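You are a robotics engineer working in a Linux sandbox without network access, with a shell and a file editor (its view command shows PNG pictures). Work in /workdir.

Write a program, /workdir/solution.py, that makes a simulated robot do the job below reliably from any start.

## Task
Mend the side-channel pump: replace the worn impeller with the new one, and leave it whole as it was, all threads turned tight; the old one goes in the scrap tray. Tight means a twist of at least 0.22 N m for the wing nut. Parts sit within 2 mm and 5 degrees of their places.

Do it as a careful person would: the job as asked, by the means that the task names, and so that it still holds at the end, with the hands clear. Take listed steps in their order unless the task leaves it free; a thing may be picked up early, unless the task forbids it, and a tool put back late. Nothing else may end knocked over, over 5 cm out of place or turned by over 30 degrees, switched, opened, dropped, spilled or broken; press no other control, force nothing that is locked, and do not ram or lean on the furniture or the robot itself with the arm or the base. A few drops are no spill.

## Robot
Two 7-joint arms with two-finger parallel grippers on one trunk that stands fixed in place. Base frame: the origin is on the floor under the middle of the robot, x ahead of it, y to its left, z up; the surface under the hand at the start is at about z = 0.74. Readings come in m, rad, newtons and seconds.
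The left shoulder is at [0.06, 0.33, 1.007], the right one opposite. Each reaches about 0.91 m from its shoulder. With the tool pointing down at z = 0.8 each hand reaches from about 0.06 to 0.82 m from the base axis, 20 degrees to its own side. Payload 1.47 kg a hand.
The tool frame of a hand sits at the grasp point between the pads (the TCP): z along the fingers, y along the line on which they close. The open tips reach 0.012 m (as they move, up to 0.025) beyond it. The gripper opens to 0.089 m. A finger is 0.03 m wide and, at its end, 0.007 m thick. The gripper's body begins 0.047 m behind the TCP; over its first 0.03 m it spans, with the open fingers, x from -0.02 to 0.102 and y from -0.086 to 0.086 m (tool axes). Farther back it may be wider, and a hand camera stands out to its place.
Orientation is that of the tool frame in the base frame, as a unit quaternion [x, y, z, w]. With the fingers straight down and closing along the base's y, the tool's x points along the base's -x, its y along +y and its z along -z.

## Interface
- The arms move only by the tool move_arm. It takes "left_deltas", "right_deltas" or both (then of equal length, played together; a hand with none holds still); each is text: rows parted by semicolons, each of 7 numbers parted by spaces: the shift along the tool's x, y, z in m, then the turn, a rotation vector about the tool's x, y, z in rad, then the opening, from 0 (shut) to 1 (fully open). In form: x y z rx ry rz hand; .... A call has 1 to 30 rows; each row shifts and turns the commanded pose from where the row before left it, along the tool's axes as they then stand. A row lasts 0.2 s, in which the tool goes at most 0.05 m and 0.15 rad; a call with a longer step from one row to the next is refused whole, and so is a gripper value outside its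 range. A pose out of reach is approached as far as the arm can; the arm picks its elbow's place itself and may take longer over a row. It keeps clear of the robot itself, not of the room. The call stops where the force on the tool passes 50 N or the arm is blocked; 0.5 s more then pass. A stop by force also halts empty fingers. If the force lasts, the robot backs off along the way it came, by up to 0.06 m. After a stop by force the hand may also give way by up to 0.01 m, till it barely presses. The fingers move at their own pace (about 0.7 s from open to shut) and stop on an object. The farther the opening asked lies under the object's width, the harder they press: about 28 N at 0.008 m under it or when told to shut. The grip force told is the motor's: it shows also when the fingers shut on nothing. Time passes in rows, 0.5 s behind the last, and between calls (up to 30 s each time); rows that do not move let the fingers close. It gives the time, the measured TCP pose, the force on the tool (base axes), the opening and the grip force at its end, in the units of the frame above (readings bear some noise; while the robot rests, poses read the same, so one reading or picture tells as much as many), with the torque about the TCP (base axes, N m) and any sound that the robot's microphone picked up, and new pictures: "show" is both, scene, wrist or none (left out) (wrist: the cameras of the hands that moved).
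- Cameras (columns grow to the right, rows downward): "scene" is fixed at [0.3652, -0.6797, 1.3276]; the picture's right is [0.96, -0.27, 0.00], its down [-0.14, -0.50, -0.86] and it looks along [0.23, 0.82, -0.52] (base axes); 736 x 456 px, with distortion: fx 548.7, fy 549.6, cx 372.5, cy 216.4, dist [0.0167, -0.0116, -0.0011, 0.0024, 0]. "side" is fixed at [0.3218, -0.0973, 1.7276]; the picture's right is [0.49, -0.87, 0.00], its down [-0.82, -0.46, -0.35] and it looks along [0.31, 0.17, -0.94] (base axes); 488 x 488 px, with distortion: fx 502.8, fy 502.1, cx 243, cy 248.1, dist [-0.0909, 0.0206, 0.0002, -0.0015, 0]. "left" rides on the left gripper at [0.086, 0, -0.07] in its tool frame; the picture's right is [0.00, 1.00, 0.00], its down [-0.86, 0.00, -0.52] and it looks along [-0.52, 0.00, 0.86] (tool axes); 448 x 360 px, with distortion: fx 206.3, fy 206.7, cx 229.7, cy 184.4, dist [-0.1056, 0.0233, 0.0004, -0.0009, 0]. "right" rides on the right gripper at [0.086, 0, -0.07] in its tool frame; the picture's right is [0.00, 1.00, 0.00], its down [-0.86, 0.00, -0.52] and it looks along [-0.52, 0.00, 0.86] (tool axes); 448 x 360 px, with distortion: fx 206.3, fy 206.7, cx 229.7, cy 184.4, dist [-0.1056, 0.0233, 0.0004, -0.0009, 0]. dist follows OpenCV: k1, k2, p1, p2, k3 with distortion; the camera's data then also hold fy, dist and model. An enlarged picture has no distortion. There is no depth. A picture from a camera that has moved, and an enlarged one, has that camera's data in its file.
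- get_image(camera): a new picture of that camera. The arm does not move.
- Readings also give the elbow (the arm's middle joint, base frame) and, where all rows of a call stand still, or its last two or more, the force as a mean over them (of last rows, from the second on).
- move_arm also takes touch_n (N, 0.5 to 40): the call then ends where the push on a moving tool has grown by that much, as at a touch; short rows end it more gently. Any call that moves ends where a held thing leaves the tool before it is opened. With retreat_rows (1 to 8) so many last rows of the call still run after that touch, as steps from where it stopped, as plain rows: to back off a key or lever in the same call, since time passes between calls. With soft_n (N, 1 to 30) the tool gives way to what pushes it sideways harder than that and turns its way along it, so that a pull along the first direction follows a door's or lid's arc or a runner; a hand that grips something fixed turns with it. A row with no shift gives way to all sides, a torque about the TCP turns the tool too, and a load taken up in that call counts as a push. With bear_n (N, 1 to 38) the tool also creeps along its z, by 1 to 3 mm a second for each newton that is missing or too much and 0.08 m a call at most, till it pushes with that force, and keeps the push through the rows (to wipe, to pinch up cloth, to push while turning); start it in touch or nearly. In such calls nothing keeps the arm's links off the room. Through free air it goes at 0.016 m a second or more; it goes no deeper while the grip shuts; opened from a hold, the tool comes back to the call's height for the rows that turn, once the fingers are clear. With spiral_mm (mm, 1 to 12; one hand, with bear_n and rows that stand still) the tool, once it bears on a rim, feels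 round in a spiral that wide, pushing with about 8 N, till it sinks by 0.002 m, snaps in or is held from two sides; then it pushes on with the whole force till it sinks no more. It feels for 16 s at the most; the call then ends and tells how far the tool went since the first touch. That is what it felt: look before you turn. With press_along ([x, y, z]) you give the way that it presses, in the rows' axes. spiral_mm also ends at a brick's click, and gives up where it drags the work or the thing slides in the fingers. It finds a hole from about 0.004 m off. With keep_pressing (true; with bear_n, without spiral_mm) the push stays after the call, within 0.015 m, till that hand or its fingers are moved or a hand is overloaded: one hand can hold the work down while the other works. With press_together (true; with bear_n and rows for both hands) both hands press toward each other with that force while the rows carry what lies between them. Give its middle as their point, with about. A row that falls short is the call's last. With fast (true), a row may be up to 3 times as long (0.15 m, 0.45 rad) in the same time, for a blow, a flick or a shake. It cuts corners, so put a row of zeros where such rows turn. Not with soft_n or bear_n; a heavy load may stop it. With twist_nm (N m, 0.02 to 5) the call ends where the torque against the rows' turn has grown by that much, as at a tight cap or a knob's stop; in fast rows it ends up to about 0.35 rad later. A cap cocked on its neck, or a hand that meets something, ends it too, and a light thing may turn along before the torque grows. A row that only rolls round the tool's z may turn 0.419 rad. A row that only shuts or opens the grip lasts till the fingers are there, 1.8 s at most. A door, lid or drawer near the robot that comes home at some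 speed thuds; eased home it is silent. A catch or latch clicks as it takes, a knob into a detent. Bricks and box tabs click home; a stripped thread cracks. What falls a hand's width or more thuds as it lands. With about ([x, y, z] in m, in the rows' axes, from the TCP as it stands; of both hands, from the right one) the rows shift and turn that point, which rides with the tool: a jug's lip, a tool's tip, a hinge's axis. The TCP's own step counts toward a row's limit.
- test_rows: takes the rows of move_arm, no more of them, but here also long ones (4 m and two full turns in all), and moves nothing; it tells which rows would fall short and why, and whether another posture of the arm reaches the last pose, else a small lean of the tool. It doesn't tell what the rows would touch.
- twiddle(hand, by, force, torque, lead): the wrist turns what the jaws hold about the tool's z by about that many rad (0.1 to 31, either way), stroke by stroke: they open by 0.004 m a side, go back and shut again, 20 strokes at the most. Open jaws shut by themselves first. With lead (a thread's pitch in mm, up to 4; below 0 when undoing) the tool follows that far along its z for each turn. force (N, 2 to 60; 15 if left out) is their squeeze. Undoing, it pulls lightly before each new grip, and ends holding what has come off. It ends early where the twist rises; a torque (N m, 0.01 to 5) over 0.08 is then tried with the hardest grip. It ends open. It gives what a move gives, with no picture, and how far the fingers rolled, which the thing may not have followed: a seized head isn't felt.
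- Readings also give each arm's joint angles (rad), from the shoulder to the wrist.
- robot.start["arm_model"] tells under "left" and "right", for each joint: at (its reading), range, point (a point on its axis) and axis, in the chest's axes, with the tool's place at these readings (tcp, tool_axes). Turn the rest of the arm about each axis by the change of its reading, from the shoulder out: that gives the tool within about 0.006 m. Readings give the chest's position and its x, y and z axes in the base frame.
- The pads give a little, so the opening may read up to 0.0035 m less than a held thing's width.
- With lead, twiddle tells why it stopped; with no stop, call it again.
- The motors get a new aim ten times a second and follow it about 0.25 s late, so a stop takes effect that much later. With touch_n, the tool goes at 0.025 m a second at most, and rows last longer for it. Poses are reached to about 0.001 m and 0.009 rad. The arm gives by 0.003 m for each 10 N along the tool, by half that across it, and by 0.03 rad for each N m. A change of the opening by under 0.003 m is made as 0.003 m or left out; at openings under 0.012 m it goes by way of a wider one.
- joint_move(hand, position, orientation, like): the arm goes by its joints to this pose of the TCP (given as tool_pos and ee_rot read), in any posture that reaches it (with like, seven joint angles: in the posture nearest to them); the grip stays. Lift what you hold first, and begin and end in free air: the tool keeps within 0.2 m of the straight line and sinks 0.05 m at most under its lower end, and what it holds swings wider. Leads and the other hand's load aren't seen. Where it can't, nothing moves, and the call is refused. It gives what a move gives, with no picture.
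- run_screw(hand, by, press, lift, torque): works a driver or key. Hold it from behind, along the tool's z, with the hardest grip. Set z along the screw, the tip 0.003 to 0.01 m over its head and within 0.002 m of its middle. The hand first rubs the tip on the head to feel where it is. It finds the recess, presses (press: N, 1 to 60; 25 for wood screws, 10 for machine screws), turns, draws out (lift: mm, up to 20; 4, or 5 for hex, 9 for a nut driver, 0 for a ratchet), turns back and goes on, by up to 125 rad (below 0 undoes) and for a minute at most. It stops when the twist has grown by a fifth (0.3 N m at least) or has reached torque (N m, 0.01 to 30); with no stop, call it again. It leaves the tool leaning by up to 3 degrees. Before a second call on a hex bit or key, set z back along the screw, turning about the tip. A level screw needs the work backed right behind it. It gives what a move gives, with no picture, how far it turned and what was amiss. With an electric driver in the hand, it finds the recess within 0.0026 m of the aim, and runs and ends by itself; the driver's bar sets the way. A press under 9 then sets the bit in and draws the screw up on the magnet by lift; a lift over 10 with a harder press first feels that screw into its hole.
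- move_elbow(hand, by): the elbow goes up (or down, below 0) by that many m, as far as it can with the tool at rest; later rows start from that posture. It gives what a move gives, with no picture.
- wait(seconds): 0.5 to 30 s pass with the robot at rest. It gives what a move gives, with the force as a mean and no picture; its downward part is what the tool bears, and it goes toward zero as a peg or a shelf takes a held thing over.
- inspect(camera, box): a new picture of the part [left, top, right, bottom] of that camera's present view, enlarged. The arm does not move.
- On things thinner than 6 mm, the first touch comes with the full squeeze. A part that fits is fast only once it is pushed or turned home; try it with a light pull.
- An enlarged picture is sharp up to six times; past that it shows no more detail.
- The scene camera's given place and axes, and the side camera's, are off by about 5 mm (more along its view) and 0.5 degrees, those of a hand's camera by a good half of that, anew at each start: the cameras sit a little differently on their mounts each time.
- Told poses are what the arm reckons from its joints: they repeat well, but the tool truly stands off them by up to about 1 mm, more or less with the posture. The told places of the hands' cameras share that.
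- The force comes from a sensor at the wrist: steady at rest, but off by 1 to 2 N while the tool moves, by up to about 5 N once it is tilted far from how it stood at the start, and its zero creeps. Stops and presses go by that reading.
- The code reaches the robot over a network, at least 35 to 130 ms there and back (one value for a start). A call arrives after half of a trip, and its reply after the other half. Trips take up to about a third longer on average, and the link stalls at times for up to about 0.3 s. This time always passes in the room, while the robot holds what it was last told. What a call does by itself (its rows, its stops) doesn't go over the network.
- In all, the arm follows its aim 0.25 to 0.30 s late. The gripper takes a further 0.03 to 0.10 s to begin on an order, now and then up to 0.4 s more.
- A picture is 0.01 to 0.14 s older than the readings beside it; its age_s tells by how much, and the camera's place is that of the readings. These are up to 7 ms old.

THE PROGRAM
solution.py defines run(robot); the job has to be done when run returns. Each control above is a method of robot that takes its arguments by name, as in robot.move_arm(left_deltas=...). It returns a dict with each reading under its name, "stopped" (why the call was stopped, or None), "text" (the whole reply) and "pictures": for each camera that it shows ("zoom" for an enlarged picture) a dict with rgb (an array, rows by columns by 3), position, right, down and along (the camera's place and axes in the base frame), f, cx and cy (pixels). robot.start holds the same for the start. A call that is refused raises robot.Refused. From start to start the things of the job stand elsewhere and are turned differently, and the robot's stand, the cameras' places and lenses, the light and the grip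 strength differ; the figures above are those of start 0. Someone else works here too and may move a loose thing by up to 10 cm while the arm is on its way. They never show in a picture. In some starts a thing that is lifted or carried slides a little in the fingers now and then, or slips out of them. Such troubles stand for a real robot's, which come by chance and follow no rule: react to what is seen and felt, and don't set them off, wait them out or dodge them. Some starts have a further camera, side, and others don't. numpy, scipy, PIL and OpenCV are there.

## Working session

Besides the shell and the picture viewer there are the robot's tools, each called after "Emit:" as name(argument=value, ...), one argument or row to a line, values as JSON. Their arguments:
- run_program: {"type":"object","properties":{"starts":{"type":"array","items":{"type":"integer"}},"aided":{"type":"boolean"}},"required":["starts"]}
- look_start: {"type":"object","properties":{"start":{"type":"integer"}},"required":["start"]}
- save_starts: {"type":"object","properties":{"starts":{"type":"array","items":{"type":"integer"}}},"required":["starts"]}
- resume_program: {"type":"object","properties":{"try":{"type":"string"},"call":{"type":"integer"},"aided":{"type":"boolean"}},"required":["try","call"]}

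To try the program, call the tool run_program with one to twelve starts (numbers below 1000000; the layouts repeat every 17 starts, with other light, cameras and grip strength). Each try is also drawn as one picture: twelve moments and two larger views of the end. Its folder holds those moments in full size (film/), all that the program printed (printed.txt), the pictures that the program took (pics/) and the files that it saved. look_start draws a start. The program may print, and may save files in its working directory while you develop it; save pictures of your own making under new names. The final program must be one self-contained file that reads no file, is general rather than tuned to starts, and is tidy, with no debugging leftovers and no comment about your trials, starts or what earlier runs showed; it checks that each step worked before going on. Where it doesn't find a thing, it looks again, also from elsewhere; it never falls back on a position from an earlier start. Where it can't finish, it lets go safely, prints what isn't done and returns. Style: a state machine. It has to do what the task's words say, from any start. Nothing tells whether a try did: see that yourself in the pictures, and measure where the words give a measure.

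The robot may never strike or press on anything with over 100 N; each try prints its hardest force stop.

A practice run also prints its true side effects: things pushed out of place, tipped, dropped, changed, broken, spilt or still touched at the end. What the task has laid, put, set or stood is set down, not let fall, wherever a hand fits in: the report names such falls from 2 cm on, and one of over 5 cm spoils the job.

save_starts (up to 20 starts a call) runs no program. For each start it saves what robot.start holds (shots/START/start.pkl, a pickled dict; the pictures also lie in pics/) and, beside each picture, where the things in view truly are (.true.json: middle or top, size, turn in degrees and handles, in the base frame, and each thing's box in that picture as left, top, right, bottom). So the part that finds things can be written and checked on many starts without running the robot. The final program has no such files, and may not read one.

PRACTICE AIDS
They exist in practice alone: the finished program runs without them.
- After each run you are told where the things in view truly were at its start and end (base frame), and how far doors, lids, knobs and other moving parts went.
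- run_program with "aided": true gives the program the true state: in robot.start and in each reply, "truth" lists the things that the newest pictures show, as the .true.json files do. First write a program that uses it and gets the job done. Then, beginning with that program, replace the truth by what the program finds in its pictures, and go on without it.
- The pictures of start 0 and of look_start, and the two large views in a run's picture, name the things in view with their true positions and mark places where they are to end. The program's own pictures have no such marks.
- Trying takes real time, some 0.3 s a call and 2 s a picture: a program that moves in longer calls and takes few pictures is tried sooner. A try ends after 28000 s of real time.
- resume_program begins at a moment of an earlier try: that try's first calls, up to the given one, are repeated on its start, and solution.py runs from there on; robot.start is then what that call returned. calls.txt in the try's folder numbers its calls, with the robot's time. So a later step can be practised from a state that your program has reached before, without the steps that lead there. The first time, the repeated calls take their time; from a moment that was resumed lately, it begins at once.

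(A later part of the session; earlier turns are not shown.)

```bash
cd /workdir && sed -n 1,420p solution.py
```

```text
"""Replace the impeller of the side-channel pump.

The parts are found by fitting their shapes to the edges in the wrist cameras' pictures. A state
machine takes the pump apart, scraps the worn impeller, and builds the pump up with the new one.
Poses are 4 x 4 matrices; a part's origin is the middle of its foot, with z along its axis.
"""
import collections
import enum
import functools
import itertools
import math

import cv2
import numpy as np
from scipy.optimize import least_squares
from scipy.spatial import ConvexHull
from scipy.spatial.transform import Rotation

MM = 0.001
DEG = math.pi / 180
BENCH = 0.74
UP = np.array([0.0, 0.0, 1.0])


# ---------------------------------------------------------------- poses

def pose(position=(0, 0, 0), turn=(0, 0, 0)):
    """Pose from a position and a rotation vector."""
    matrix = np.eye(4)
    matrix[:3, :3] = cv2.Rodrigues(np.array(turn, float))[0]
    matrix[:3, 3] = position
    return matrix


def level(position=(0, 0, 0), yaw=0.0):
    return pose(position, (0, 0, yaw))


def lifted(matrix, height):
    return pose((0, 0, height)) @ matrix


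def nudged(matrix, step):
    """Shift a pose and turn it about its own origin, both along the outer frame's axes."""
    moved = pose(turn=step[3:]) @ matrix
    moved[:3, 3] = matrix[:3, 3] + step[:3]
    return moved


def inverse(matrix):
    return np.linalg.inv(matrix)


def apply(matrix, points):
    return np.asarray(points, float) @ matrix[:3, :3].T + matrix[:3, 3]


def turn_between(start, end):
    """Rotation vector from one pose to another, in the first one's axes."""
    return Rotation.from_matrix(start[:3, :3].T @ end[:3, :3]).as_rotvec()


def heading(matrix):
    """Yaw of a part, or of a tool that points down, taken from its y axis."""
    return math.atan2(-matrix[0, 1], matrix[1, 1])


def pointing(position, yaw, lean=(0, 0, 0)):
    """Pose of a tool that points down at this yaw and is then leant by a rotation vector."""
    return pose(position, lean) @ level(yaw=yaw) @ pose(turn=(0, math.pi, 0))


def yaw_and_lean(tool):
    axis = np.cross(-UP, tool[:3, 2])
    lean = axis * math.atan2(np.linalg.norm(axis), -tool[2, 2]) / max(np.linalg.norm(axis), 1e-9)
    return heading(pose(turn=-lean) @ tool), lean


def tilt(matrix):
    return math.acos(np.clip(matrix[2, 2], -1, 1))


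def slant(tool):
    """The angle by which a tool's fingers are off straight down."""
    return math.pi - tilt(tool)


def wrapped(angle, period=2 * math.pi):
    return (angle + period / 2) % period - period / 2


def apart(first, second):
    """Horizontal distance between two poses."""
    return float(np.linalg.norm(first[:2, 3] - second[:2, 3]))


# ---------------------------------------------------------------- shapes

class Shape:
    """A body made of convex solids, with the rims of its holes. Both are given as points in mm."""

    def __init__(self, solids, rims=(), spacing=2.5):
        self.solids = [np.asarray(solid, float) * MM for solid in solids]
        self.planes = []
        lines = []
        for solid in self.solids:
            hull = ConvexHull(solid)
            self.planes.append(np.unique(hull.equations.round(6), axis=0))
            for face, neighbours in enumerate(hull.neighbors):
                for other in neighbours[neighbours > face]:
                    ends = solid[np.intersect1d(hull.simplices[face], hull.simplices[other])]
                    normals = hull.equations[[face, other], :3]
                    if normals[0] @ normals[1] < 0.9999:
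                        lines.append((*ends, *normals, normals[0] @ normals[1] < 0.85))
        for points, facing in rims:
            points = np.asarray(points, float) * MM
            lines += [(a, b, facing * UP, facing * UP, True)
                      for a, b in zip(points, np.roll(points, 1, axis=0))]
        samples = []
        for a, b, left, right, sharp in lines:
            length = np.linalg.norm(b - a)
            count = max(1, round(length / (spacing * MM)))
            samples += [(a + (b - a) * (i + 0.5) / count, (b - a) / length, left, right, sharp)
                        for i in range(count)]
        self.points, self.tangents, self.left, self.right, self.sharp = map(np.array, zip(*samples))
        self.corners = np.vstack(self.solids)
        self.core = np.vstack([0.4 * solid.mean(0) + 0.6 * solid for solid in self.solids])
        self.middle = (self.corners.min(0) + self.corners.max(0)) / 2
        self.radius = float(np.linalg.norm(self.corners - self.middle, axis=1).max())

    def hides(self, points, eye):
        """Which of the points a solid that lies before the eye hides from it (all in the shape's frame)."""
        hidden = np.zeros(len(points), bool)
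        for planes in self.planes:
            height = points @ planes[:, :3].T + planes[:, 3] + 0.15 * MM
            slope = (eye - points) @ planes[:, :3].T
            crossing = -height / np.where(np.abs(slope) < 1e-12, 1e-12, slope)
            enters = np.where(slope < 0, crossing, 0).max(1)
            leaves = np.where(slope >= 0, crossing, 1).min(1)
            hidden |= (np.maximum(enters, 0) < leaves) & (leaves < 1)
        return hidden

    def edges(self, at, eye, screens, most=None):
        """Points and tangents of the edges that are seen from the eye."""
        own_eye = apply(inverse(at), eye)
        sight = own_eye - self.points
        left, right = (sight * self.left).sum(1) > 0, (sight * self.right).sum(1) > 0
        index = np.flatnonzero((left != right) | (self.sharp & left))
        if most and len(index) > most:
            index = np.random.default_rng(0).choice(index, most, replace=False)
        index = index[~self.hides(self.points[index], own_eye)]
        index = index[in_sight(apply(at, self.points[index]), eye, screens)]
        return self.points[index], self.tangents[index]

    def clearance(self, points):
        """A lower bound of each point's distance from the shape, below zero inside it."""
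        return np.min([(points @ planes[:, :3].T + planes[:, 3]).max(1) for planes in self.planes], 0)

    def lowest(self, at):
        return float(apply(at, self.corners)[:, 2].min())

    def resting(self, at):
        """The pose, tipped onto the broadest of the shape's sides that nearly face down."""
        hull = ConvexHull(apply(at, self.corners))
        first, second, third = hull.points[hull.simplices.T]
        areas = np.linalg.norm(np.cross(second - first, third - first), axis=1)
        normal = hull.equations[np.argmax(np.log(areas + 1e-12) - 100 * hull.equations[:, 2]), :3]
        middle = apply(at, self.middle)
        return pose(middle, np.cross(UP, normal)) @ pose(-middle) @ at

    def gap(self, at, other, other_at):
        """About how far this shape is from another, up to 2 cm."""
        between = inverse(other_at) @ at
        gaps = [0.02]
        for shape, points in ((other, apply(between, self.points)), (self, apply(inverse(between), other.points))):
            near = ((points > shape.corners.min(0) - 0.02) & (points < shape.corners.max(0) + 0.02)).all(1)
            gaps.append(shape.clearance(points[near]).min(initial=0.02))
        return min(gaps)


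def in_sight(points, eye, screens):
    """Which of the points none of the screens, (shape, pose) pairs, hides from the eye."""
    seen = np.ones(len(points), bool)
    for shape, at in screens:
        seen &= ~shape.hides(apply(inverse(at), points), apply(inverse(at), eye))
    return seen


def ring(radius, z, y=0.0, sides=None):
    sides = sides or int(np.clip(4 * round(radius * 0.7), 16, 48))
    angles = np.arange(sides) * 2 * math.pi / sides
    return np.column_stack([radius * np.sin(angles), y + radius * np.cos(angles), np.full(sides, z)])


def lathed(profile, y=0.0, sides=None):
    """Solid of revolution from (radius, z) pairs."""
    sides = sides or len(ring(max(radius for radius, _ in profile), 0))
    return np.vstack([ring(radius, z, y, sides) for radius, z in profile])


def block(xs, ys, zs):
    return np.array([(x, y, z) for x in xs for y in ys for z in zs], float)


def flange(bottom, top):
    """The two-eared outline that housing, plate and cover share."""
    return np.vstack([ring(radius, z, y, 36) for z in (bottom, top)
                      for radius, y in ((43, 0), (13, STUD_Y), (13, -STUD_Y))])


def stacked(*pieces):
    """Solids and rims of several (solids, rims, height) pieces, one above the other."""
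    return ([solid + (0, 0, z) for solids, _, z in pieces for solid in solids],
            [(points + (0, 0, z), facing) for _, rims, z in pieces for points, facing in rims])


STUD_Y = 62.0
STUDS = (-STUD_Y, STUD_Y)
IMPELLER_Z, PLATE_Z, COVER_Z, NUT_Z, SHAFT_TOP, STUD_TOP = 30.5, 44.0, 49.0, 68.0, 53.0, 75.8
PITCH = 1.25 * MM
VANE_STEP = 30 * DEG

HOUSING = ([block((-63.4, 63.4), (-93.2, 93.2), (0, 10.7)), lathed([(41, 11), (41, 31.5)]), flange(31.5, 44),
            lathed([(11, -61), (11, -30)])[:, [2, 0, 1]] + (0, 0, 23.3),
            lathed([(11.8, -72), (11.8, -61)])[:, [2, 0, 1]] + (0, 0, 23.3)]
           + [lathed([(4, 44), (4, STUD_TOP - 1.2), (2.8, STUD_TOP)], y) for y in STUDS],
           [(ring(32.8, 44), 1)])
BOLTS = [lathed([(8.5, 10), (8.5, 17)]) + (x, y, 0) for x in (-51, 51) for y in (-83, 83)], []
SHAFT = [lathed([(5.8, 30), (5.8, 50.7), (3.75, SHAFT_TOP)], sides=6)], []
PORT = np.array([(r * math.cos(a * DEG), r * math.sin(a * DEG), 5.2)
                 for r, way in ((24, 1), (31, -1)) for a in range(-28 * way, 29 * way, 8 * way)])
PLATE = ([flange(0, 5.2), lathed([(21, 5.2), (21, 17), (19.6, 18.4)])],
         [(ring(13, 18.4), 1), (PORT, 1), (PORT * (-1, 1, 1), 1), (ring(13, 0), -1)]
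         + [(ring(4.9, z, y), facing) for y in STUDS for z, facing in ((5.2, 1), (0, -1))])
COVER = ([flange(0, 7.6), lathed([(33, 7.6), (33, 17.5)]), lathed([(18, 17.5), (18, 37.1), (17.1, 38)])]
         + [lathed([(10.9, 7.6), (10.9, 18.3), (10.2, 19)], y) for y in STUDS],
         [(ring(11.8, 38), 1)]
         + [(ring(4.8, z, y), facing) for y in STUDS for z, facing in ((19, 1), (0, -1))])
IMPELLER = ([lathed([(17.8, 0), (17.8, 13.4)]), lathed([(12.05, 13.4), (12.05, 27.2), (11.2, 28)])]
            + [apply(level(yaw=k * VANE_STEP), block((17, 31.9), (-1.55, 1.55), (0, 13.4)))
               for k in range(12)],
            [(ring(6.1, 28, sides=6), 1), (ring(6.1, 0, sides=6), -1)])
WING = [(6.5, 3), (11.1, 3.9), (19, 11.8), (19.4, 17.8), (15.8, 20.8), (11, 19.2), (6, 10.8)]
NUT = ([lathed([(8.45, 0), (8.45, 9.3), (6.9, 10.7)])]
       + [np.array([(way * x, y, z) for x, z in WING for y in (-2, 2)]) for way in (1, -1)],
       [(ring(4.25, 10.7), 1), (ring(4.25, 0), -1)])
TRAY = ([block((-60, 60), (-70, 70), (0, 4))]
        + [block((way * 56, way * 60), (-70, 70), (0, 35)) for way in (1, -1)]
        + [block((-60, 60), (way * 66, way * 70), (0, 35)) for way in (1, -1)], [])

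CLOSED_PUMP = Shape(*stacked((*HOUSING, 0), (*PLATE, PLATE_Z), (*COVER, COVER_Z)))
OPEN_PUMP = Shape(*stacked((*HOUSING, 0), (*BOLTS, 0)))
SHAFT_SHAPE = Shape(*SHAFT, spacing=0.7)
PLATE_SHAPE = Shape(*PLATE)
COVER_SHAPE = Shape(*COVER)
IMPELLER_SHAPE = Shape(*IMPELLER, spacing=1.5)
BORE_SHAPE = Shape([lathed([(6.1, 27.9), (6.1, 28)], sides=6)], spacing=0.7)
NUT_SHAPE = Shape(*NUT, spacing=0.8)
TRAY_SHAPE = Shape(*TRAY, spacing=4)


def fingertip(opening):
    """How far the fingertips reach beyond the TCP at this opening."""
    return math.sqrt(0.055 ** 2 - (opening / 2 - 0.009) ** 2) - 0.030


@functools.lru_cache(maxsize=None)
def gripper_shape(opening):
    """Body, wrist, camera, fingers and links in the tool's frame."""
    inner, tip = opening / 2 / MM, fingertip(opening) / MM
    solids = [block((-20, 40), (-60, 60), (-150, -47)), lathed([(40, -77), (65, -108), (65, -290)], sides=12),
              [(x, y, z) for x, z in ((104, -72), (76, -89), (60, -100), (104, -100)) for y in (-22, 22)]]
    for way in (1, -1):
        solids += [block((-15, 15), (way * inner, way * (inner + 7.5)), (tip - 45, tip)),
                   block((-15, 15), (way * inner, way * (inner + 15)), (tip - 45, tip - 15)),
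                   np.vstack([block((-16, 16), (way * (inner + 2), way * (inner + 30)), (tip - 32,)),
                              block((-16, 16), (way * 5, way * (inner + 42)), (-47,))])]
    return Shape(solids, spacing=6)


# ---------------------------------------------------------------- pictures and fitting

# Leeway of a fit: the spread that is expected of the three shifts and the three turns.
STANDING = (20 * MM, 20 * MM, 0.1 * MM, 0.1 * DEG, 0.1 * DEG, 20 * DEG)
LOOSE = (20 * MM, 20 * MM, 10 * MM, 10 * DEG, 10 * DEG, 20 * DEG)
IN_JAWS = (1.5 * MM, 0.7 * MM, 2 * MM, 0.5 * DEG, 3 * DEG, 3 * DEG)
MOUNT = (3 * MM, 3 * MM, 6 * MM, 0.4 * DEG, 0.4 * DEG, 0.4 * DEG)
POOR_MATCH, GOOD_MATCH, SURE_MATCH, PLAIN_MATCH = 0.35, 0.45, 0.55, 0.62
BARE_TINT = 0.16


class View:
    """A picture with its camera's pose and the things that stand in its way."""

    def __init__(self, picture, mount, screens, bench_tint=0.0):
        self.rgb = picture["rgb"]
        self.size = np.array(self.rgb.shape[1::-1])
        self.focal = np.array([picture["f"], picture.get("fy", picture["f"])])
        self.centre = np.array([picture["cx"], picture["cy"]])
        self.told = pose(picture["position"])
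        self.told[:3, :3] = np.column_stack([picture["right"], picture["down"], picture["along"]])
        self.screens = screens
        self.tone = cv2.GaussianBlur(np.sqrt(self.rgb.astype(np.float32) + 4), (0, 0), 0.8)
        self.faint = max(0.12, 2.2 * float(np.median(np.linalg.norm(np.diff(self.tone, axis=0), axis=2))))
        self.tint = 2 * np.log(self.tone[..., ::2] / self.tone[..., 1:2]) - bench_tint
        self.remount(mount)

    def remount(self, mount):
        """Correct the camera's told pose by a shift and a turn in its own axes."""
        self.camera = self.told @ pose(mount[:3], mount[3:])
        self.eye = self.camera[:3, 3]

    def project(self, points):
        seen = (np.atleast_2d(points) - self.eye) @ self.camera[:3, :3]
        return self.centre + self.focal * seen[:, :2] / np.maximum(seen[:, 2:], 1e-3)

    def on_plane(self, pixel, z):
        """The point at height z that a pixel shows."""
        ray = self.camera[:3, :3] @ [*((pixel - self.centre) / self.focal), 1]
        return self.eye + ray * (z - self.eye[2]) / min(ray[2], -0.05)

    def inside(self, pixels):
        return ((pixels >= 2) & (pixels < self.size - 3)).all(-1)

    def scale(self, point):
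        """Pixels per metre at a point."""
        return self.focal[0] / max(0.01, (point - self.eye) @ self.camera[:3, 2])

    def tints_at(self, points):
        """Red and blue against green, less the bench's, at those points that are in the picture."""
        pixels = self.project(points)
        columns, rows = np.round(pixels[self.inside(pixels) & in_sight(points, self.eye, self.screens)]).T
        return self.tint[rows.astype(int), columns.astype(int)]

    def bare_share(self, points):
        """The share of the points at which the picture shows the bare bench."""
        return (np.linalg.norm(self.tints_at(points), axis=1) < BARE_TINT).sum() / max(1, len(points))

    def patches(self, thing):
        """Pixels in the middle of the patches that have the thing's colour; first those on bare bench."""
        mask = thing.has_tint(self.tint).astype(np.float32)
        width = 0.5 * thing.shape.radius * self.scale(self.on_plane(self.centre, BENCH))
        response = cv2.GaussianBlur(mask, (0, 0), width) - cv2.GaussianBlur(mask, (0, 0), 2.5 * width)
        peaks = (response == cv2.dilate(response, np.ones((round(3 * width),) * 2))) & (response > 0.03)
        bare = (np.linalg.norm(self.tint, axis=2) < BARE_TINT).astype(np.float32)
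        response *= cv2.GaussianBlur(bare, (0, 0), 3 * width) ** 2
        return np.argwhere(peaks)[np.argsort(-response[peaks])][:, ::-1]

    def outline(self, shape, at, most=None):
        """The shape's edge points in this picture: own coordinates, pixels, normals in the picture."""
        points, tangents = shape.edges(at, self.eye, self.screens, most)
        pixels = self.project(apply(at, points))
        along = self.project(apply(at, points + 1e-4 * tangents)) - pixels
        normals = along[:, ::-1] * (1, -1) / (np.linalg.norm(along, axis=1, keepdims=True) + 1e-9)
        inside = self.inside(pixels)
        return points[inside], pixels[inside], normals[inside]

    def nearest_edges(self, pixels, normals, reach):
        """Offset to the best edge across each normal, and how clear that edge is (0 to 1)."""
        if not len(pixels):
            return np.zeros(0), np.zeros(0)
        offsets = np.arange(-reach - 0.25, reach + 0.26, 0.25)
        grid = pixels[:, None] + normals[:, None] * offsets[:, None]

        def slope(way):
            ahead, behind = (cv2.remap(self.tone, (grid + half * way[:, None]).astype(np.float32), None,
                                       cv2.INTER_LINEAR, borderMode=cv2.BORDER_REPLICATE) for half in (0.5, -0.5))
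            return np.linalg.norm(ahead - behind, axis=2)

        across, along = slope(normals), slope(normals[:, ::-1] * (1, -1))
        peak = (across[:, 1:-1] >= across[:, 2:]) & (across[:, 1:-1] > across[:, :-2])
        strength = (across * np.clip(2 - 3.5 * along / (across + 1e-6), 0, 1))[:, 1:-1] * peak
        best = (np.sqrt(strength) * np.exp(-(offsets[1:-1] / reach) ** 2)).argmax(1)
        index = np.arange(len(best)), best + 1
        aligned = np.clip(2 - 3.5 * along[index] / (across[index] + 1e-6), 0, 1)
        return offsets[best + 1], np.clip(strength[index[0], best] / self.faint - 0.6, 0, 1) * aligned

    def match(self, shape, at):
        """The share of the shape's visible edges that the picture shows."""
        _, pixels, normals = self.outline(shape, at)
        if len(pixels) < 25:
            return 0.0
        slack = max(1.0, 0.3 * MM * self.scale(at[:3, 3]))
        offsets, clear = self.nearest_edges(pixels, normals, 2 * slack)
        return float(np.mean(clear * np.exp(-0.5 * (offsets / slack) ** 2)))

    def likeness(self, thing, at):
        """The match of a thing's edges, or zero if what lies there has another colour or is its twin."""
        tints = self.tints_at(apply(at, thing.shape.core))
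        if not len(tints) or thing.has_tint(tints).mean() < 0.3 or thing.is_twin(at):
            return 0.0
        return self.match(thing.shape, at)

    def sweep(self, shape, guesses, span, keep=3):
        """Slide each guessed pose over the picture, up to `span` away, and return the best places."""
        scale = self.scale(apply(guesses[0], shape.middle))
        shrink = min(1.0, 45 / (shape.radius * scale))
        small = cv2.resize(self.tone, None, fx=shrink, fy=shrink, interpolation=cv2.INTER_AREA)
        across, down = (cv2.Sobel(small, cv2.CV_32F, *order) / 8 for order in ((1, 0), (0, 1)))
        xx, yy, xy = (across ** 2).sum(2), (down ** 2).sum(2), (across * down).sum(2)
        strength, direction = np.sqrt(xx + yy), 0.5 * np.arctan2(2 * xy, xx - yy)
        clear = np.clip(strength / max(0.15, 3 * float(np.median(strength))) - 0.3, 0, 1)
        reach, bins = max(2, round(span * scale * shrink)), 12
        maps = [cv2.dilate(clear * np.cos(direction - k * math.pi / bins) ** 8, np.ones((3, 3)))
                for k in range(bins)]
        maps = [np.pad(cv2.GaussianBlur(response, (0, 0), 0.8), reach + 1) for response in maps]
        found = []
        for guess in guesses:
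            _, pixels, normals = self.outline(shape, guess, most=350)
            total = np.zeros((2 * reach + 1, 2 * reach + 1), np.float32)
            kinds = np.round(np.arctan2(normals[:, 1], normals[:, 0]) * bins / math.pi).astype(int) % bins
            for (u, v), kind in zip(np.round((pixels + 0.5) * shrink + 0.5).astype(int), kinds):
                total += maps[kind][v:v + 2 * reach + 1, u:u + 2 * reach + 1]
            _, best, _, peak = cv2.minMaxLoc(total)
            old = apply(guess, shape.middle)
            new = self.on_plane(self.project(old)[0] + (np.array(peak) - reach) / shrink, old[2])
            found.append((best / (len(pixels) + 10), pose(new - old) @ guess))
        return [at for _, at in sorted(found, key=lambda pair: -pair[0])[:keep]]

    def best_fit(self, shape, guesses, span, leeway):
```

```bash
cd /workdir && sed -n 420,860p solution.py
```

```text
    def best_fit(self, shape, guesses, span, leeway):
        fits = [fit([self], shape, guess, leeway) for guess in self.sweep(shape, guesses, span)]
        return max(fits, key=lambda at: self.match(shape, at))

    def recognise(self, thing, near, span, leeway, floors=(BENCH,)):
        """The thing's best pose near a guess: turned about the vertical or, failing that, tumbled on a floor."""
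        fits = [self.best_fit(thing.shape, thing.turns(near), span, leeway)]
        if thing.tilts and self.likeness(thing, fits[0]) < PLAIN_MATCH:
            pixel = self.project(apply(near, thing.shape.middle))[0]
            for floor in floors:
                place = self.on_plane(pixel, floor + thing.shape.middle[2])
                fits.append(self.best_fit(thing.shape, thing.tumbles(place, floor), span, LOOSE))
        return max(fits, key=lambda at: self.likeness(thing, at))


def edge_pairs(view, shape, at, reach):
    """Points of the shape's edges, with the pixel, the normal and the weight of each one's match."""
    points, pixels, normals = view.outline(shape, at)
    offsets, clear = view.nearest_edges(pixels, normals, reach)
    return view, points, pixels + normals * offsets[:, None], normals, np.sqrt(clear)


def solve(placed, x, pairs, noise):
    """The x, in units of its leeway, at which the pose placed(x) agrees best with the edge pairs."""
    weights = np.concatenate([pair[4] for pair in pairs])

    def errors(x):
        at = placed(x)
        misses = np.concatenate([((view.project(apply(at, points)) - pixels) * normals).sum(1)
                                 for view, points, pixels, normals, _ in pairs])
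        return np.concatenate([0.3 * weights * np.sign(misses) * np.sqrt(np.log1p((misses / noise) ** 2)), x])

    return least_squares(errors, x, method="lm", ftol=1e-4, max_nfev=12 * len(x)).x


def fit(views, shape, at, leeway, frame=np.eye(4), reaches=(8, 5, 3, 2, 1.5)):
    """Move a pose, within a leeway along the frame's axes, until the shape's edges lie on the pictures'."""
    start, x = inverse(frame) @ at, np.zeros(6)

    def placed(x):
        return frame @ nudged(start, x * leeway)

    for reach in reaches:
        x = solve(placed, x, [edge_pairs(view, shape, placed(x), reach) for view in views], 0.35 * reach)
    return placed(x)


def crossing(views, points):
    """Where the views' lines of sight to their points come nearest to each other."""
    rays = [(point - view.eye) / np.linalg.norm(point - view.eye) for view, point in zip(views, points)]
    across = [np.eye(3) - np.outer(ray, ray) for ray in rays]
    return np.linalg.solve(sum(across), sum(matrix @ view.eye for matrix, view in zip(across, views)))


def fit_mount(views, shape, near):
    """The camera's mount, and the pose of a shape that stands near a guess, from several views of it."""
    x = np.zeros(12)

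    def placed(x):
        for view in views:
            view.remount(x[6:] * MOUNT)
        return nudged(near, x[:6] * STANDING)

    pairs = [edge_pairs(view, shape, view.best_fit(shape, [near], 0.015, LOOSE), 2) for view in views]
    for noise in (20, 4):
        x = solve(placed, x, pairs, noise)
    for reach in (4, 3, 2, 1.5, 1.5):
        x = solve(placed, x, [edge_pairs(view, shape, placed(x), reach) for view in views], 0.35 * reach)
    return x[6:] * MOUNT, placed(x)


# ---------------------------------------------------------------- the hands

FULL_OPENING = 0.089
TRAVEL_Z, CLEAR_Z = BENCH + 0.137, BENCH + 0.090   # of the TCP, and of all that it carries
# A hand's wind is its roll against the arm's plane: 0 with the camera toward the shoulder. The
# wrist can't roll through that place, so all turns stay between these two winds.
LEAST_WIND, MOST_WIND = 20 * DEG, 340 * DEG
EASY_WIND = 35 * DEG
MOST_SLANT = 46 * DEG
ARM_LENGTH = 0.641
NO_TURN = (0, 0, 0)


def tipping(held, most_pitch):
    """The pitch of the hand that sets a part, held so, most nearly upright, and the tilt that is left."""
    pitches = 0.0, min(math.atan2(held[0, 2], -held[2, 2]) % (2 * math.pi), most_pitch)
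    return min(((pitch, slant(pose(turn=(0, pitch, 0)) @ held)) for pitch in pitches),
               key=lambda pair: 0.3 * pair[0] + pair[1])


class Trouble(Exception):
    """A step didn't work out."""


class Hand:
    """One arm with its gripper and camera. Every move is reckoned from the measured pose."""

    def __init__(self, robot, side):
        self.robot, self.side = robot, side
        self.sign = 1 if side == "left" else -1
        self.shoulder = np.array([0.06, 0.33 * self.sign, 1.007])
        self.reading = robot.start
        self.lens = self.reading["pictures"][side]
        self.mount = np.zeros(6)
        self.camera = inverse(self.tool) @ View(self.lens, self.mount, []).camera
        self.bench_tint = None
        self.jaws = FULL_OPENING
        self.part = None
        self.held = None

    def read(self, name):
        return np.array(self.reading[f"{self.side}_{name}"])

    @property
    def tool(self):
        return pose(self.read("tool_pos"), Rotation.from_quat(self.read("ee_rot")).as_rotvec())

    @property
    def opening(self):
        return float(self.read("gripper_width"))

    @property
    def at_rest(self):
        return f"{self.side}_mean force" in self.reading

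    @property
    def force(self):
        return self.read("mean force" if self.at_rest else "ft_force")

    def pause(self):
        self.reading = self.robot.wait(seconds=0.5)

    def twist(self, samples):
        """The mean torque about the vertical over some readings at rest."""
        torques = []
        for _ in range(samples):
            self.pause()
            torques.append(self.read("wrist_torque")[2])
        return float(np.mean(torques))

    # ---- reach

    def bearing(self, position):
        return math.atan2(position[1] - self.shoulder[1], position[0] - self.shoulder[0])

    def wind(self, tool):
        return self.sign * (yaw_and_lean(tool)[0] - self.bearing(tool[:3, 3])) % (2 * math.pi)

    def wound(self):
        """The present wind, told from its twin a full turn away by the wrist's own angle."""
        wrist = self.read("joint angles")[6] + math.pi
        return wrist + wrapped(self.wind(self.tool) - wrist)

    def easy_wind(self):
        """The present wind, kept away from the wrist's stops."""
        return float(np.clip(self.wound(), EASY_WIND, 2 * math.pi - EASY_WIND))

    def over(self, position, z=TRAVEL_Z, wind=EASY_WIND):
        """The tool pose that points down over a place."""
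        return pointing((*position[:2], z), self.bearing(position) + self.sign * wind)

    def reaches(self, tool):
        axis = tool[:3, 2]
        back = tool[:3, 3] - 0.247 * axis - self.shoulder
        outward = back - axis * (back @ axis)
        return np.linalg.norm(back - 0.076 * outward / np.linalg.norm(outward)) <= ARM_LENGTH

    def serves(self, place, z):
        """Whether the hand gets over a place without leaning and without crowding the other arm."""
        return self.sign * place[1] > -0.2 and self.reaches(self.over(place, z))

    def leant(self, tool, angle):
        """The pose, leant about its point so that the fingers turn away from the shoulder."""
        bearing = self.bearing(tool[:3, 3])
        return nudged(tool, angle * np.array([0, 0, 0, math.sin(bearing), -math.cos(bearing), 0]))

    def lean_needed(self, tool):
        return next((angle for angle in np.arange(0, MOST_SLANT, DEG) if self.reaches(self.leant(tool, angle))),
                    math.inf)

    def leant_out(self, tool):
        """The pose, leant as far as the arm needs to reach it."""
        angle = self.lean_needed(tool)
        if angle > MOST_SLANT:
            raise Trouble(f"a place is out of the {self.side} hand's reach")
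        return self.leant(tool, angle)

    # ---- the held part

    def askew(self):
        """The angle between the held part's axis and the fingers."""
        return slant(self.held)

    def lowest(self, tool):
        """The height of the lowest point of gripper and load, with the tool at this pose."""
        lowest = gripper_shape(round(self.opening, 3)).lowest(tool)
        return min(lowest, self.part.shape.lowest(tool @ self.held)) if self.part else lowest

    def upright(self, place, wind):
        """The pose in which the held part stands on a place while the hand has this wind."""
        return level(place, self.bearing(place) + self.sign * wind - yaw_and_lean(inverse(self.held))[0])

    def standing(self, place):
        """The tool pose that stands the held part on a place. A part that was taken lying is tipped
        up as far as the hand can lean over to its own side.
        """
        if self.askew() < 30 * DEG:
            return self.upright(place, self.easy_wind()) @ inverse(self.held)
        pitch, _ = tipping(self.held, self.part.most_pitch)
        tool = self.over(place, wind=90 * DEG) @ pose(turn=(0, pitch, 0))
        tool[:3, 3] += place - apply(tool @ self.held, self.part.shape.middle)
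        return lifted(tool, place[2] - self.lowest(tool))

    def let_go(self):
        """Note that the held part has left the hand where it is now."""
        part, self.part = self.part, None
        part.at = part.below(self.tool @ self.held)
        return part

    # ---- rows

    def row(self, shift=(0, 0, 0), turn=NO_TURN):
        return (*shift, *turn, min(1.0, self.jaws / FULL_OPENING))

    def rows_along(self, poses):
        return [self.row((inverse(a) @ b)[:3, 3], turn_between(a, b)) for a, b in zip(poses, poses[1:])]

    def rows_to(self, goal, step):
        """Rows of a straight move to a pose, rolling the way that the wrist can go."""
        start = self.tool
        (yaw, lean), (end_yaw, end_lean) = yaw_and_lean(start), yaw_and_lean(goal)
        shift, turn = goal[:3, 3] - start[:3, 3], wrapped(end_yaw - yaw)
        if abs(turn) > 5 * DEG or np.linalg.norm(shift) > 0.05:
            turn = (self.sign * (self.wind(goal) - self.wound())
                    + self.bearing(goal[:3, 3]) - self.bearing(start[:3, 3]))
        swing = abs(turn) + np.linalg.norm(end_lean - lean)
        count = max(1, math.ceil(np.linalg.norm(shift) / step), math.ceil(swing / 0.145))
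        return self.rows_along([pointing(start[:3, 3] + t * shift, yaw + t * turn, lean + t * (end_lean - lean))
                                for t in np.linspace(0, 1, count + 1)])

    def rows_to_roll(self, angle, advance=0.0, step=0.4):
        count = max(1, math.ceil(abs(angle) / step))
        return [self.row((0, 0, advance / count), (0, 0, angle / count))] * count

    def play(self, rows, **options):
        """Run the rows, and tell whether a touch, twist or spiral that was asked for ended them."""
        for first in range(0, len(rows), 30):
            text = "; ".join(" ".join(f"{value:.6f}" for value in row) for row in rows[first:first + 30])
            self.reading = self.robot.move_arm(**{f"{self.side}_deltas": text}, **options)
            stopped = self.reading["stopped"] or ""
            if self.part and ("left the tool" in stopped or self.opening < 2 * MM):
                raise Trouble(f"the {self.let_go().name} slipped out of the fingers")
            if "asked" in stopped or "spiral_mm" in options:
                return True
            if stopped:
                raise Trouble(stopped)
        return False

    # ---- moves

    def move(self, goal, step=0.045, **options):
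        touched = self.play(self.rows_to(goal, step), **options)
        if not touched and not options and np.linalg.norm(self.tool[:3, 3] - goal[:3, 3]) > 0.01:
            raise Trouble(f"the {self.side} arm fell short of its aim")
        return touched

    def shift(self, vector):
        """Shift the arm's aim, also where something holds the tool back, and come to rest."""
        self.play([self.row(self.tool[:3, :3].T @ vector), self.row(), self.row()])

    def settle(self, goal):
        """Move to a pose, and take out what the joints' friction leaves."""
        self.move(goal, 0.02)
        for _ in range(4):
            error = inverse(self.tool) @ goal
            turn = turn_between(self.tool, goal)
            if np.abs(error[:3, 3] / (1, 1, 4)).max() < 0.3 * MM and np.abs(turn).max() < 0.35 * DEG:
                break
            self.play([self.row(0.7 * error[:3, 3], 0.7 * turn)])

    def aloft(self, tool):
        """The pose, raised if need be to a height that clears everything on the bench."""
        return self.leant_out(lifted(tool, max(0.0, TRAVEL_Z - tool[2, 3], CLEAR_Z - self.lowest(tool))))

    def travel(self, goal, jaws=None):
        """Go to a pose, or over it, clear of everything on the bench."""
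        step = 0.03 if self.part else 0.045
        if self.aloft(self.tool)[2, 3] > self.tool[2, 3] + 0.005:
            self.move(self.aloft(self.tool), step)
        if slant(self.tool) > MOST_SLANT:
            self.move(self.aloft(self.over(self.tool[:3, 3], wind=self.wind(self.tool))), step)
        self.jaws = jaws or self.jaws
        goal = self.aloft(goal)
        roll = self.sign * (self.wound() - self.wind(goal))
        if abs(roll) > 1 + 4 * apart(goal, self.tool):
            self.play(self.rows_to_roll(roll, step=0.25 if self.part else 0.4))
        if apart(goal, self.tool) > 0.05:
            self.raise_elbow()
        self.move(goal, step)
        self.raise_elbow()

    def elbow_swing(self):
        """How far the elbow stands out of the upright plane through shoulder and tool."""
        bearing = self.bearing(self.tool[:3, 3])
        return abs((self.read("elbow") - self.shoulder) @ (-math.sin(bearing), math.cos(bearing), 0))

    def raise_elbow(self):
        """Undo the sideways creep of the elbow that comes with rolling the wrist."""
        if self.elbow_swing() > 0.1:
            self.reading = self.robot.move_elbow(hand=self.side, by=0.2)

    def contorted(self):
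        """Whether the shoulder has wound up so far that the arm needs a new posture."""
        return abs(self.read("joint angles")[0] + self.sign * self.bearing(self.tool[:3, 3])) > 1.2

    def take_posture(self, goal):
        """Go by the joints to a pose, with the elbow up and the wrist in the arm's plane."""
        like = [-self.sign * self.bearing(goal[:3, 3]), 0.5, 0, 1.6, 0, 1.1, self.wind(goal) - math.pi]
        self.reading = self.robot.joint_move(
            hand=self.side, position=goal[:3, 3].tolist(),
            orientation=Rotation.from_matrix(goal[:3, :3]).as_quat().tolist(), like=like)

    def set_jaws(self, opening):
        self.jaws = opening
        self.play([self.row()])

    def release(self):
        """Open the fingers. A hand that has tipped a part up backs off slowly, as that may lean on it."""
        self.let_go()
        self.set_jaws(min(FULL_OPENING, self.opening + 0.020))
        if slant(self.tool) > MOST_SLANT:
            self.move(self.tool @ pose((0, 0, -0.07)), 0.007)

    # ---- pictures

    def look(self, centre=None, radius=None, past_part=False):
        """An enlarged picture of a ball round a point, or one of the camera's whole view."""
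        if not self.at_rest:
            self.pause()
        size = np.array(self.lens["rgb"].shape[1::-1])
        box = np.array([(0, 0), size])
        if centre is not None:
            seen = apply(inverse(self.tool @ self.camera), centre)
            flat = seen[:2] / max(seen[2], 0.01)
            k1, k2 = self.lens["dist"][:2]
            bend = 1 + k1 * min(flat @ flat, 2) + k2 * min(flat @ flat, 2) ** 2
            pixel = np.clip((self.lens["cx"], self.lens["cy"]) + self.lens["f"] * bend * flat, 0, size)
            half = size / size[1] * max(30, self.lens["f"] * radius / max(seen[2], 0.01))
            box = np.clip([pixel - half, pixel + half], 0, size)
        picture = self.robot.inspect(camera=self.side, box=[int(edge) for edge in box.flat])["pictures"]["zoom"]
        screens = [(gripper_shape(round(self.opening, 3)), self.tool)]
        if past_part:
            screens.append((self.part.shape, self.tool @ self.held))
        if self.bench_tint is None and centre is None:
            tint = View(picture, self.mount, screens).tint
            self.bench_tint = np.median(tint[:len(tint) // 2].reshape(-1, 2), axis=0)
        if self.bench_tint is None:
            self.look()
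        return View(picture, self.mount, screens, self.bench_tint)


# ---------------------------------------------------------------- the things on the bench

# A way to hold a part: the width in the jaws and how far it may differ, the tool's pose in the part's
# frame, and the cost of having to put the part down and take it anew before it can be fitted.
Grip = collections.namedtuple("Grip", "width slack tool detour")


def righting_cost(tool):
    """How little a grip helps to set a part upright."""
    return 6 * tipping(inverse(tool), 68 * DEG)[1] ** 0.7


def axis_grip(width, z, yaw, pitch=0, slide=0, past=0):
    """A grip given in mm and degrees. The jaws close to `width` on the part's axis at the height z,
    turned by `yaw` about that axis and by `pitch` about their own line, which brings the camera up.
    The fingers stand `slide` to the camera's side of that point and reach `past` it.
    """
    tool = (pointing((0, 0, z * MM), yaw * DEG) @ pose(turn=(0, pitch * DEG, 0))
            @ pose((slide * MM, 0, past * MM - fingertip(width * MM))))
    return Grip(width * MM, 4 * MM, tool, 4 + righting_cost(tool) if pitch else 0)


def boss_grips(width, z, yaws=range(0, 360, 10)):
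    """Grips of a round boss from above, with the fingertips at the height z; the straight ones first."""
    return [axis_grip(width, z + 9 * abs(math.sin(pitch * DEG)), yaw, pitch, 6 * np.sign(pitch))
            for pitch in (0, 12, -12, 24, -24) for yaw in yaws]


def pinches(shape, at):
    """Grips of any two facing spots of a shape as it lies. They get a hemmed-in part into the open."""
    for yaw, pitch in itertools.product(range(0, 360, 15), (0, 30, -30)):
        frame = inverse(at) @ pointing(apply(at, shape.middle), yaw * DEG) @ pose(turn=(0, pitch * DEG, 0))
        points = apply(inverse(frame), shape.points)
        for slide, depth in itertools.product((-11, 0, 11), (6, 10, 14, 18)):
            tips = np.array([slide * MM, 0, points[:, 2].min() + depth * MM])
            between = points[(abs(points[:, 0] - tips[0]) < 0.016) & (points[:, 2] < tips[2])] - tips
            if not len(between):
                continue
            low, high = between[:, 1].min(), between[:, 1].max()
            spots = np.array([between[abs(between[:, 1] - side) < MM].mean(0) for side in (low, high)])
            skew = math.atan2(np.linalg.norm((spots[1] - spots[0])[::2]), high - low)
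            inset = min(0.015 - abs(spots[:, 0]).max(), -spots[:, 2].max(), 5 * MM)
            if skew < 30 * DEG and inset > 2 * MM and 3 * MM < high - low < 0.066:
                tool = frame @ pose(tips + (0, (low + high) / 2, -fingertip(high - low)))
                yield Grip(high - low, 0.4 * (high - low), tool, 11 + 5 * skew - 700 * inset + righting_cost(tool))


FLANGE_GRIPS = [axis_grip(85, 3, yaw, 145, 0, 6) for yaw in (90, 270)]
PLATE_GRIPS = boss_grips(42, 8) + FLANGE_GRIPS
COVER_GRIPS = (boss_grips(36, 21.5) + FLANGE_GRIPS
               + [axis_grip(36, 34.5, yaw, pitch, 0, 4) for yaw in range(0, 360, 15) for pitch in (90, -90)])
IMPELLER_GRIPS = (boss_grips(24, 16)
                  + [axis_grip(24, 29.5, yaw, pitch, 0, 6) for yaw in range(0, 360, 15) for pitch in (90, -90)]
                  + [axis_grip(62.5, 6.7, yaw, pitch, 0, 6) for yaw in range(15, 360, 30)
                     for pitch in (45, 70, 110, 135, 160, -45, -160)])
NUT_GRIPS = (boss_grips(17, 2.5, (0, 180))
             + [axis_grip(17, 5, yaw, pitch, 8 * np.sign(pitch), 3)
                for yaw in (0, 180) for pitch in (60, 90, -60, -90)]
             + [axis_grip(38.8, 16, yaw, *way) for yaw in (90, 270)
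                for way in ((107, -4, 3.3), (119, 0, 4.5), (135, 7, 2.5), (-119, 0, 4.5),
                            *((pitch, 0, 5) for pitch in (-80, -45, -12, 12, 35, 60, 80, 160)))])


class Thing:
    """Something on the bench, with the pose in which it was last seen or left."""

    def __init__(self, name, shape, period, tint, tint_spread):
        self.name, self.shape, self.period = name, shape, period * DEG
        self.tint, self.tint_spread = np.array(tint), np.array(tint_spread)
        self.at = self.seat = self.twin = None
        self.tilts = ()

    def has_tint(self, tints):
        return np.linalg.norm((tints - self.tint) / self.tint_spread, axis=-1) < 1

    def is_twin(self, at):
        return self.twin is not None and np.linalg.norm(at[:3, 3] - self.twin.at[:3, 3]) < 0.012

    def turns(self, at):
```

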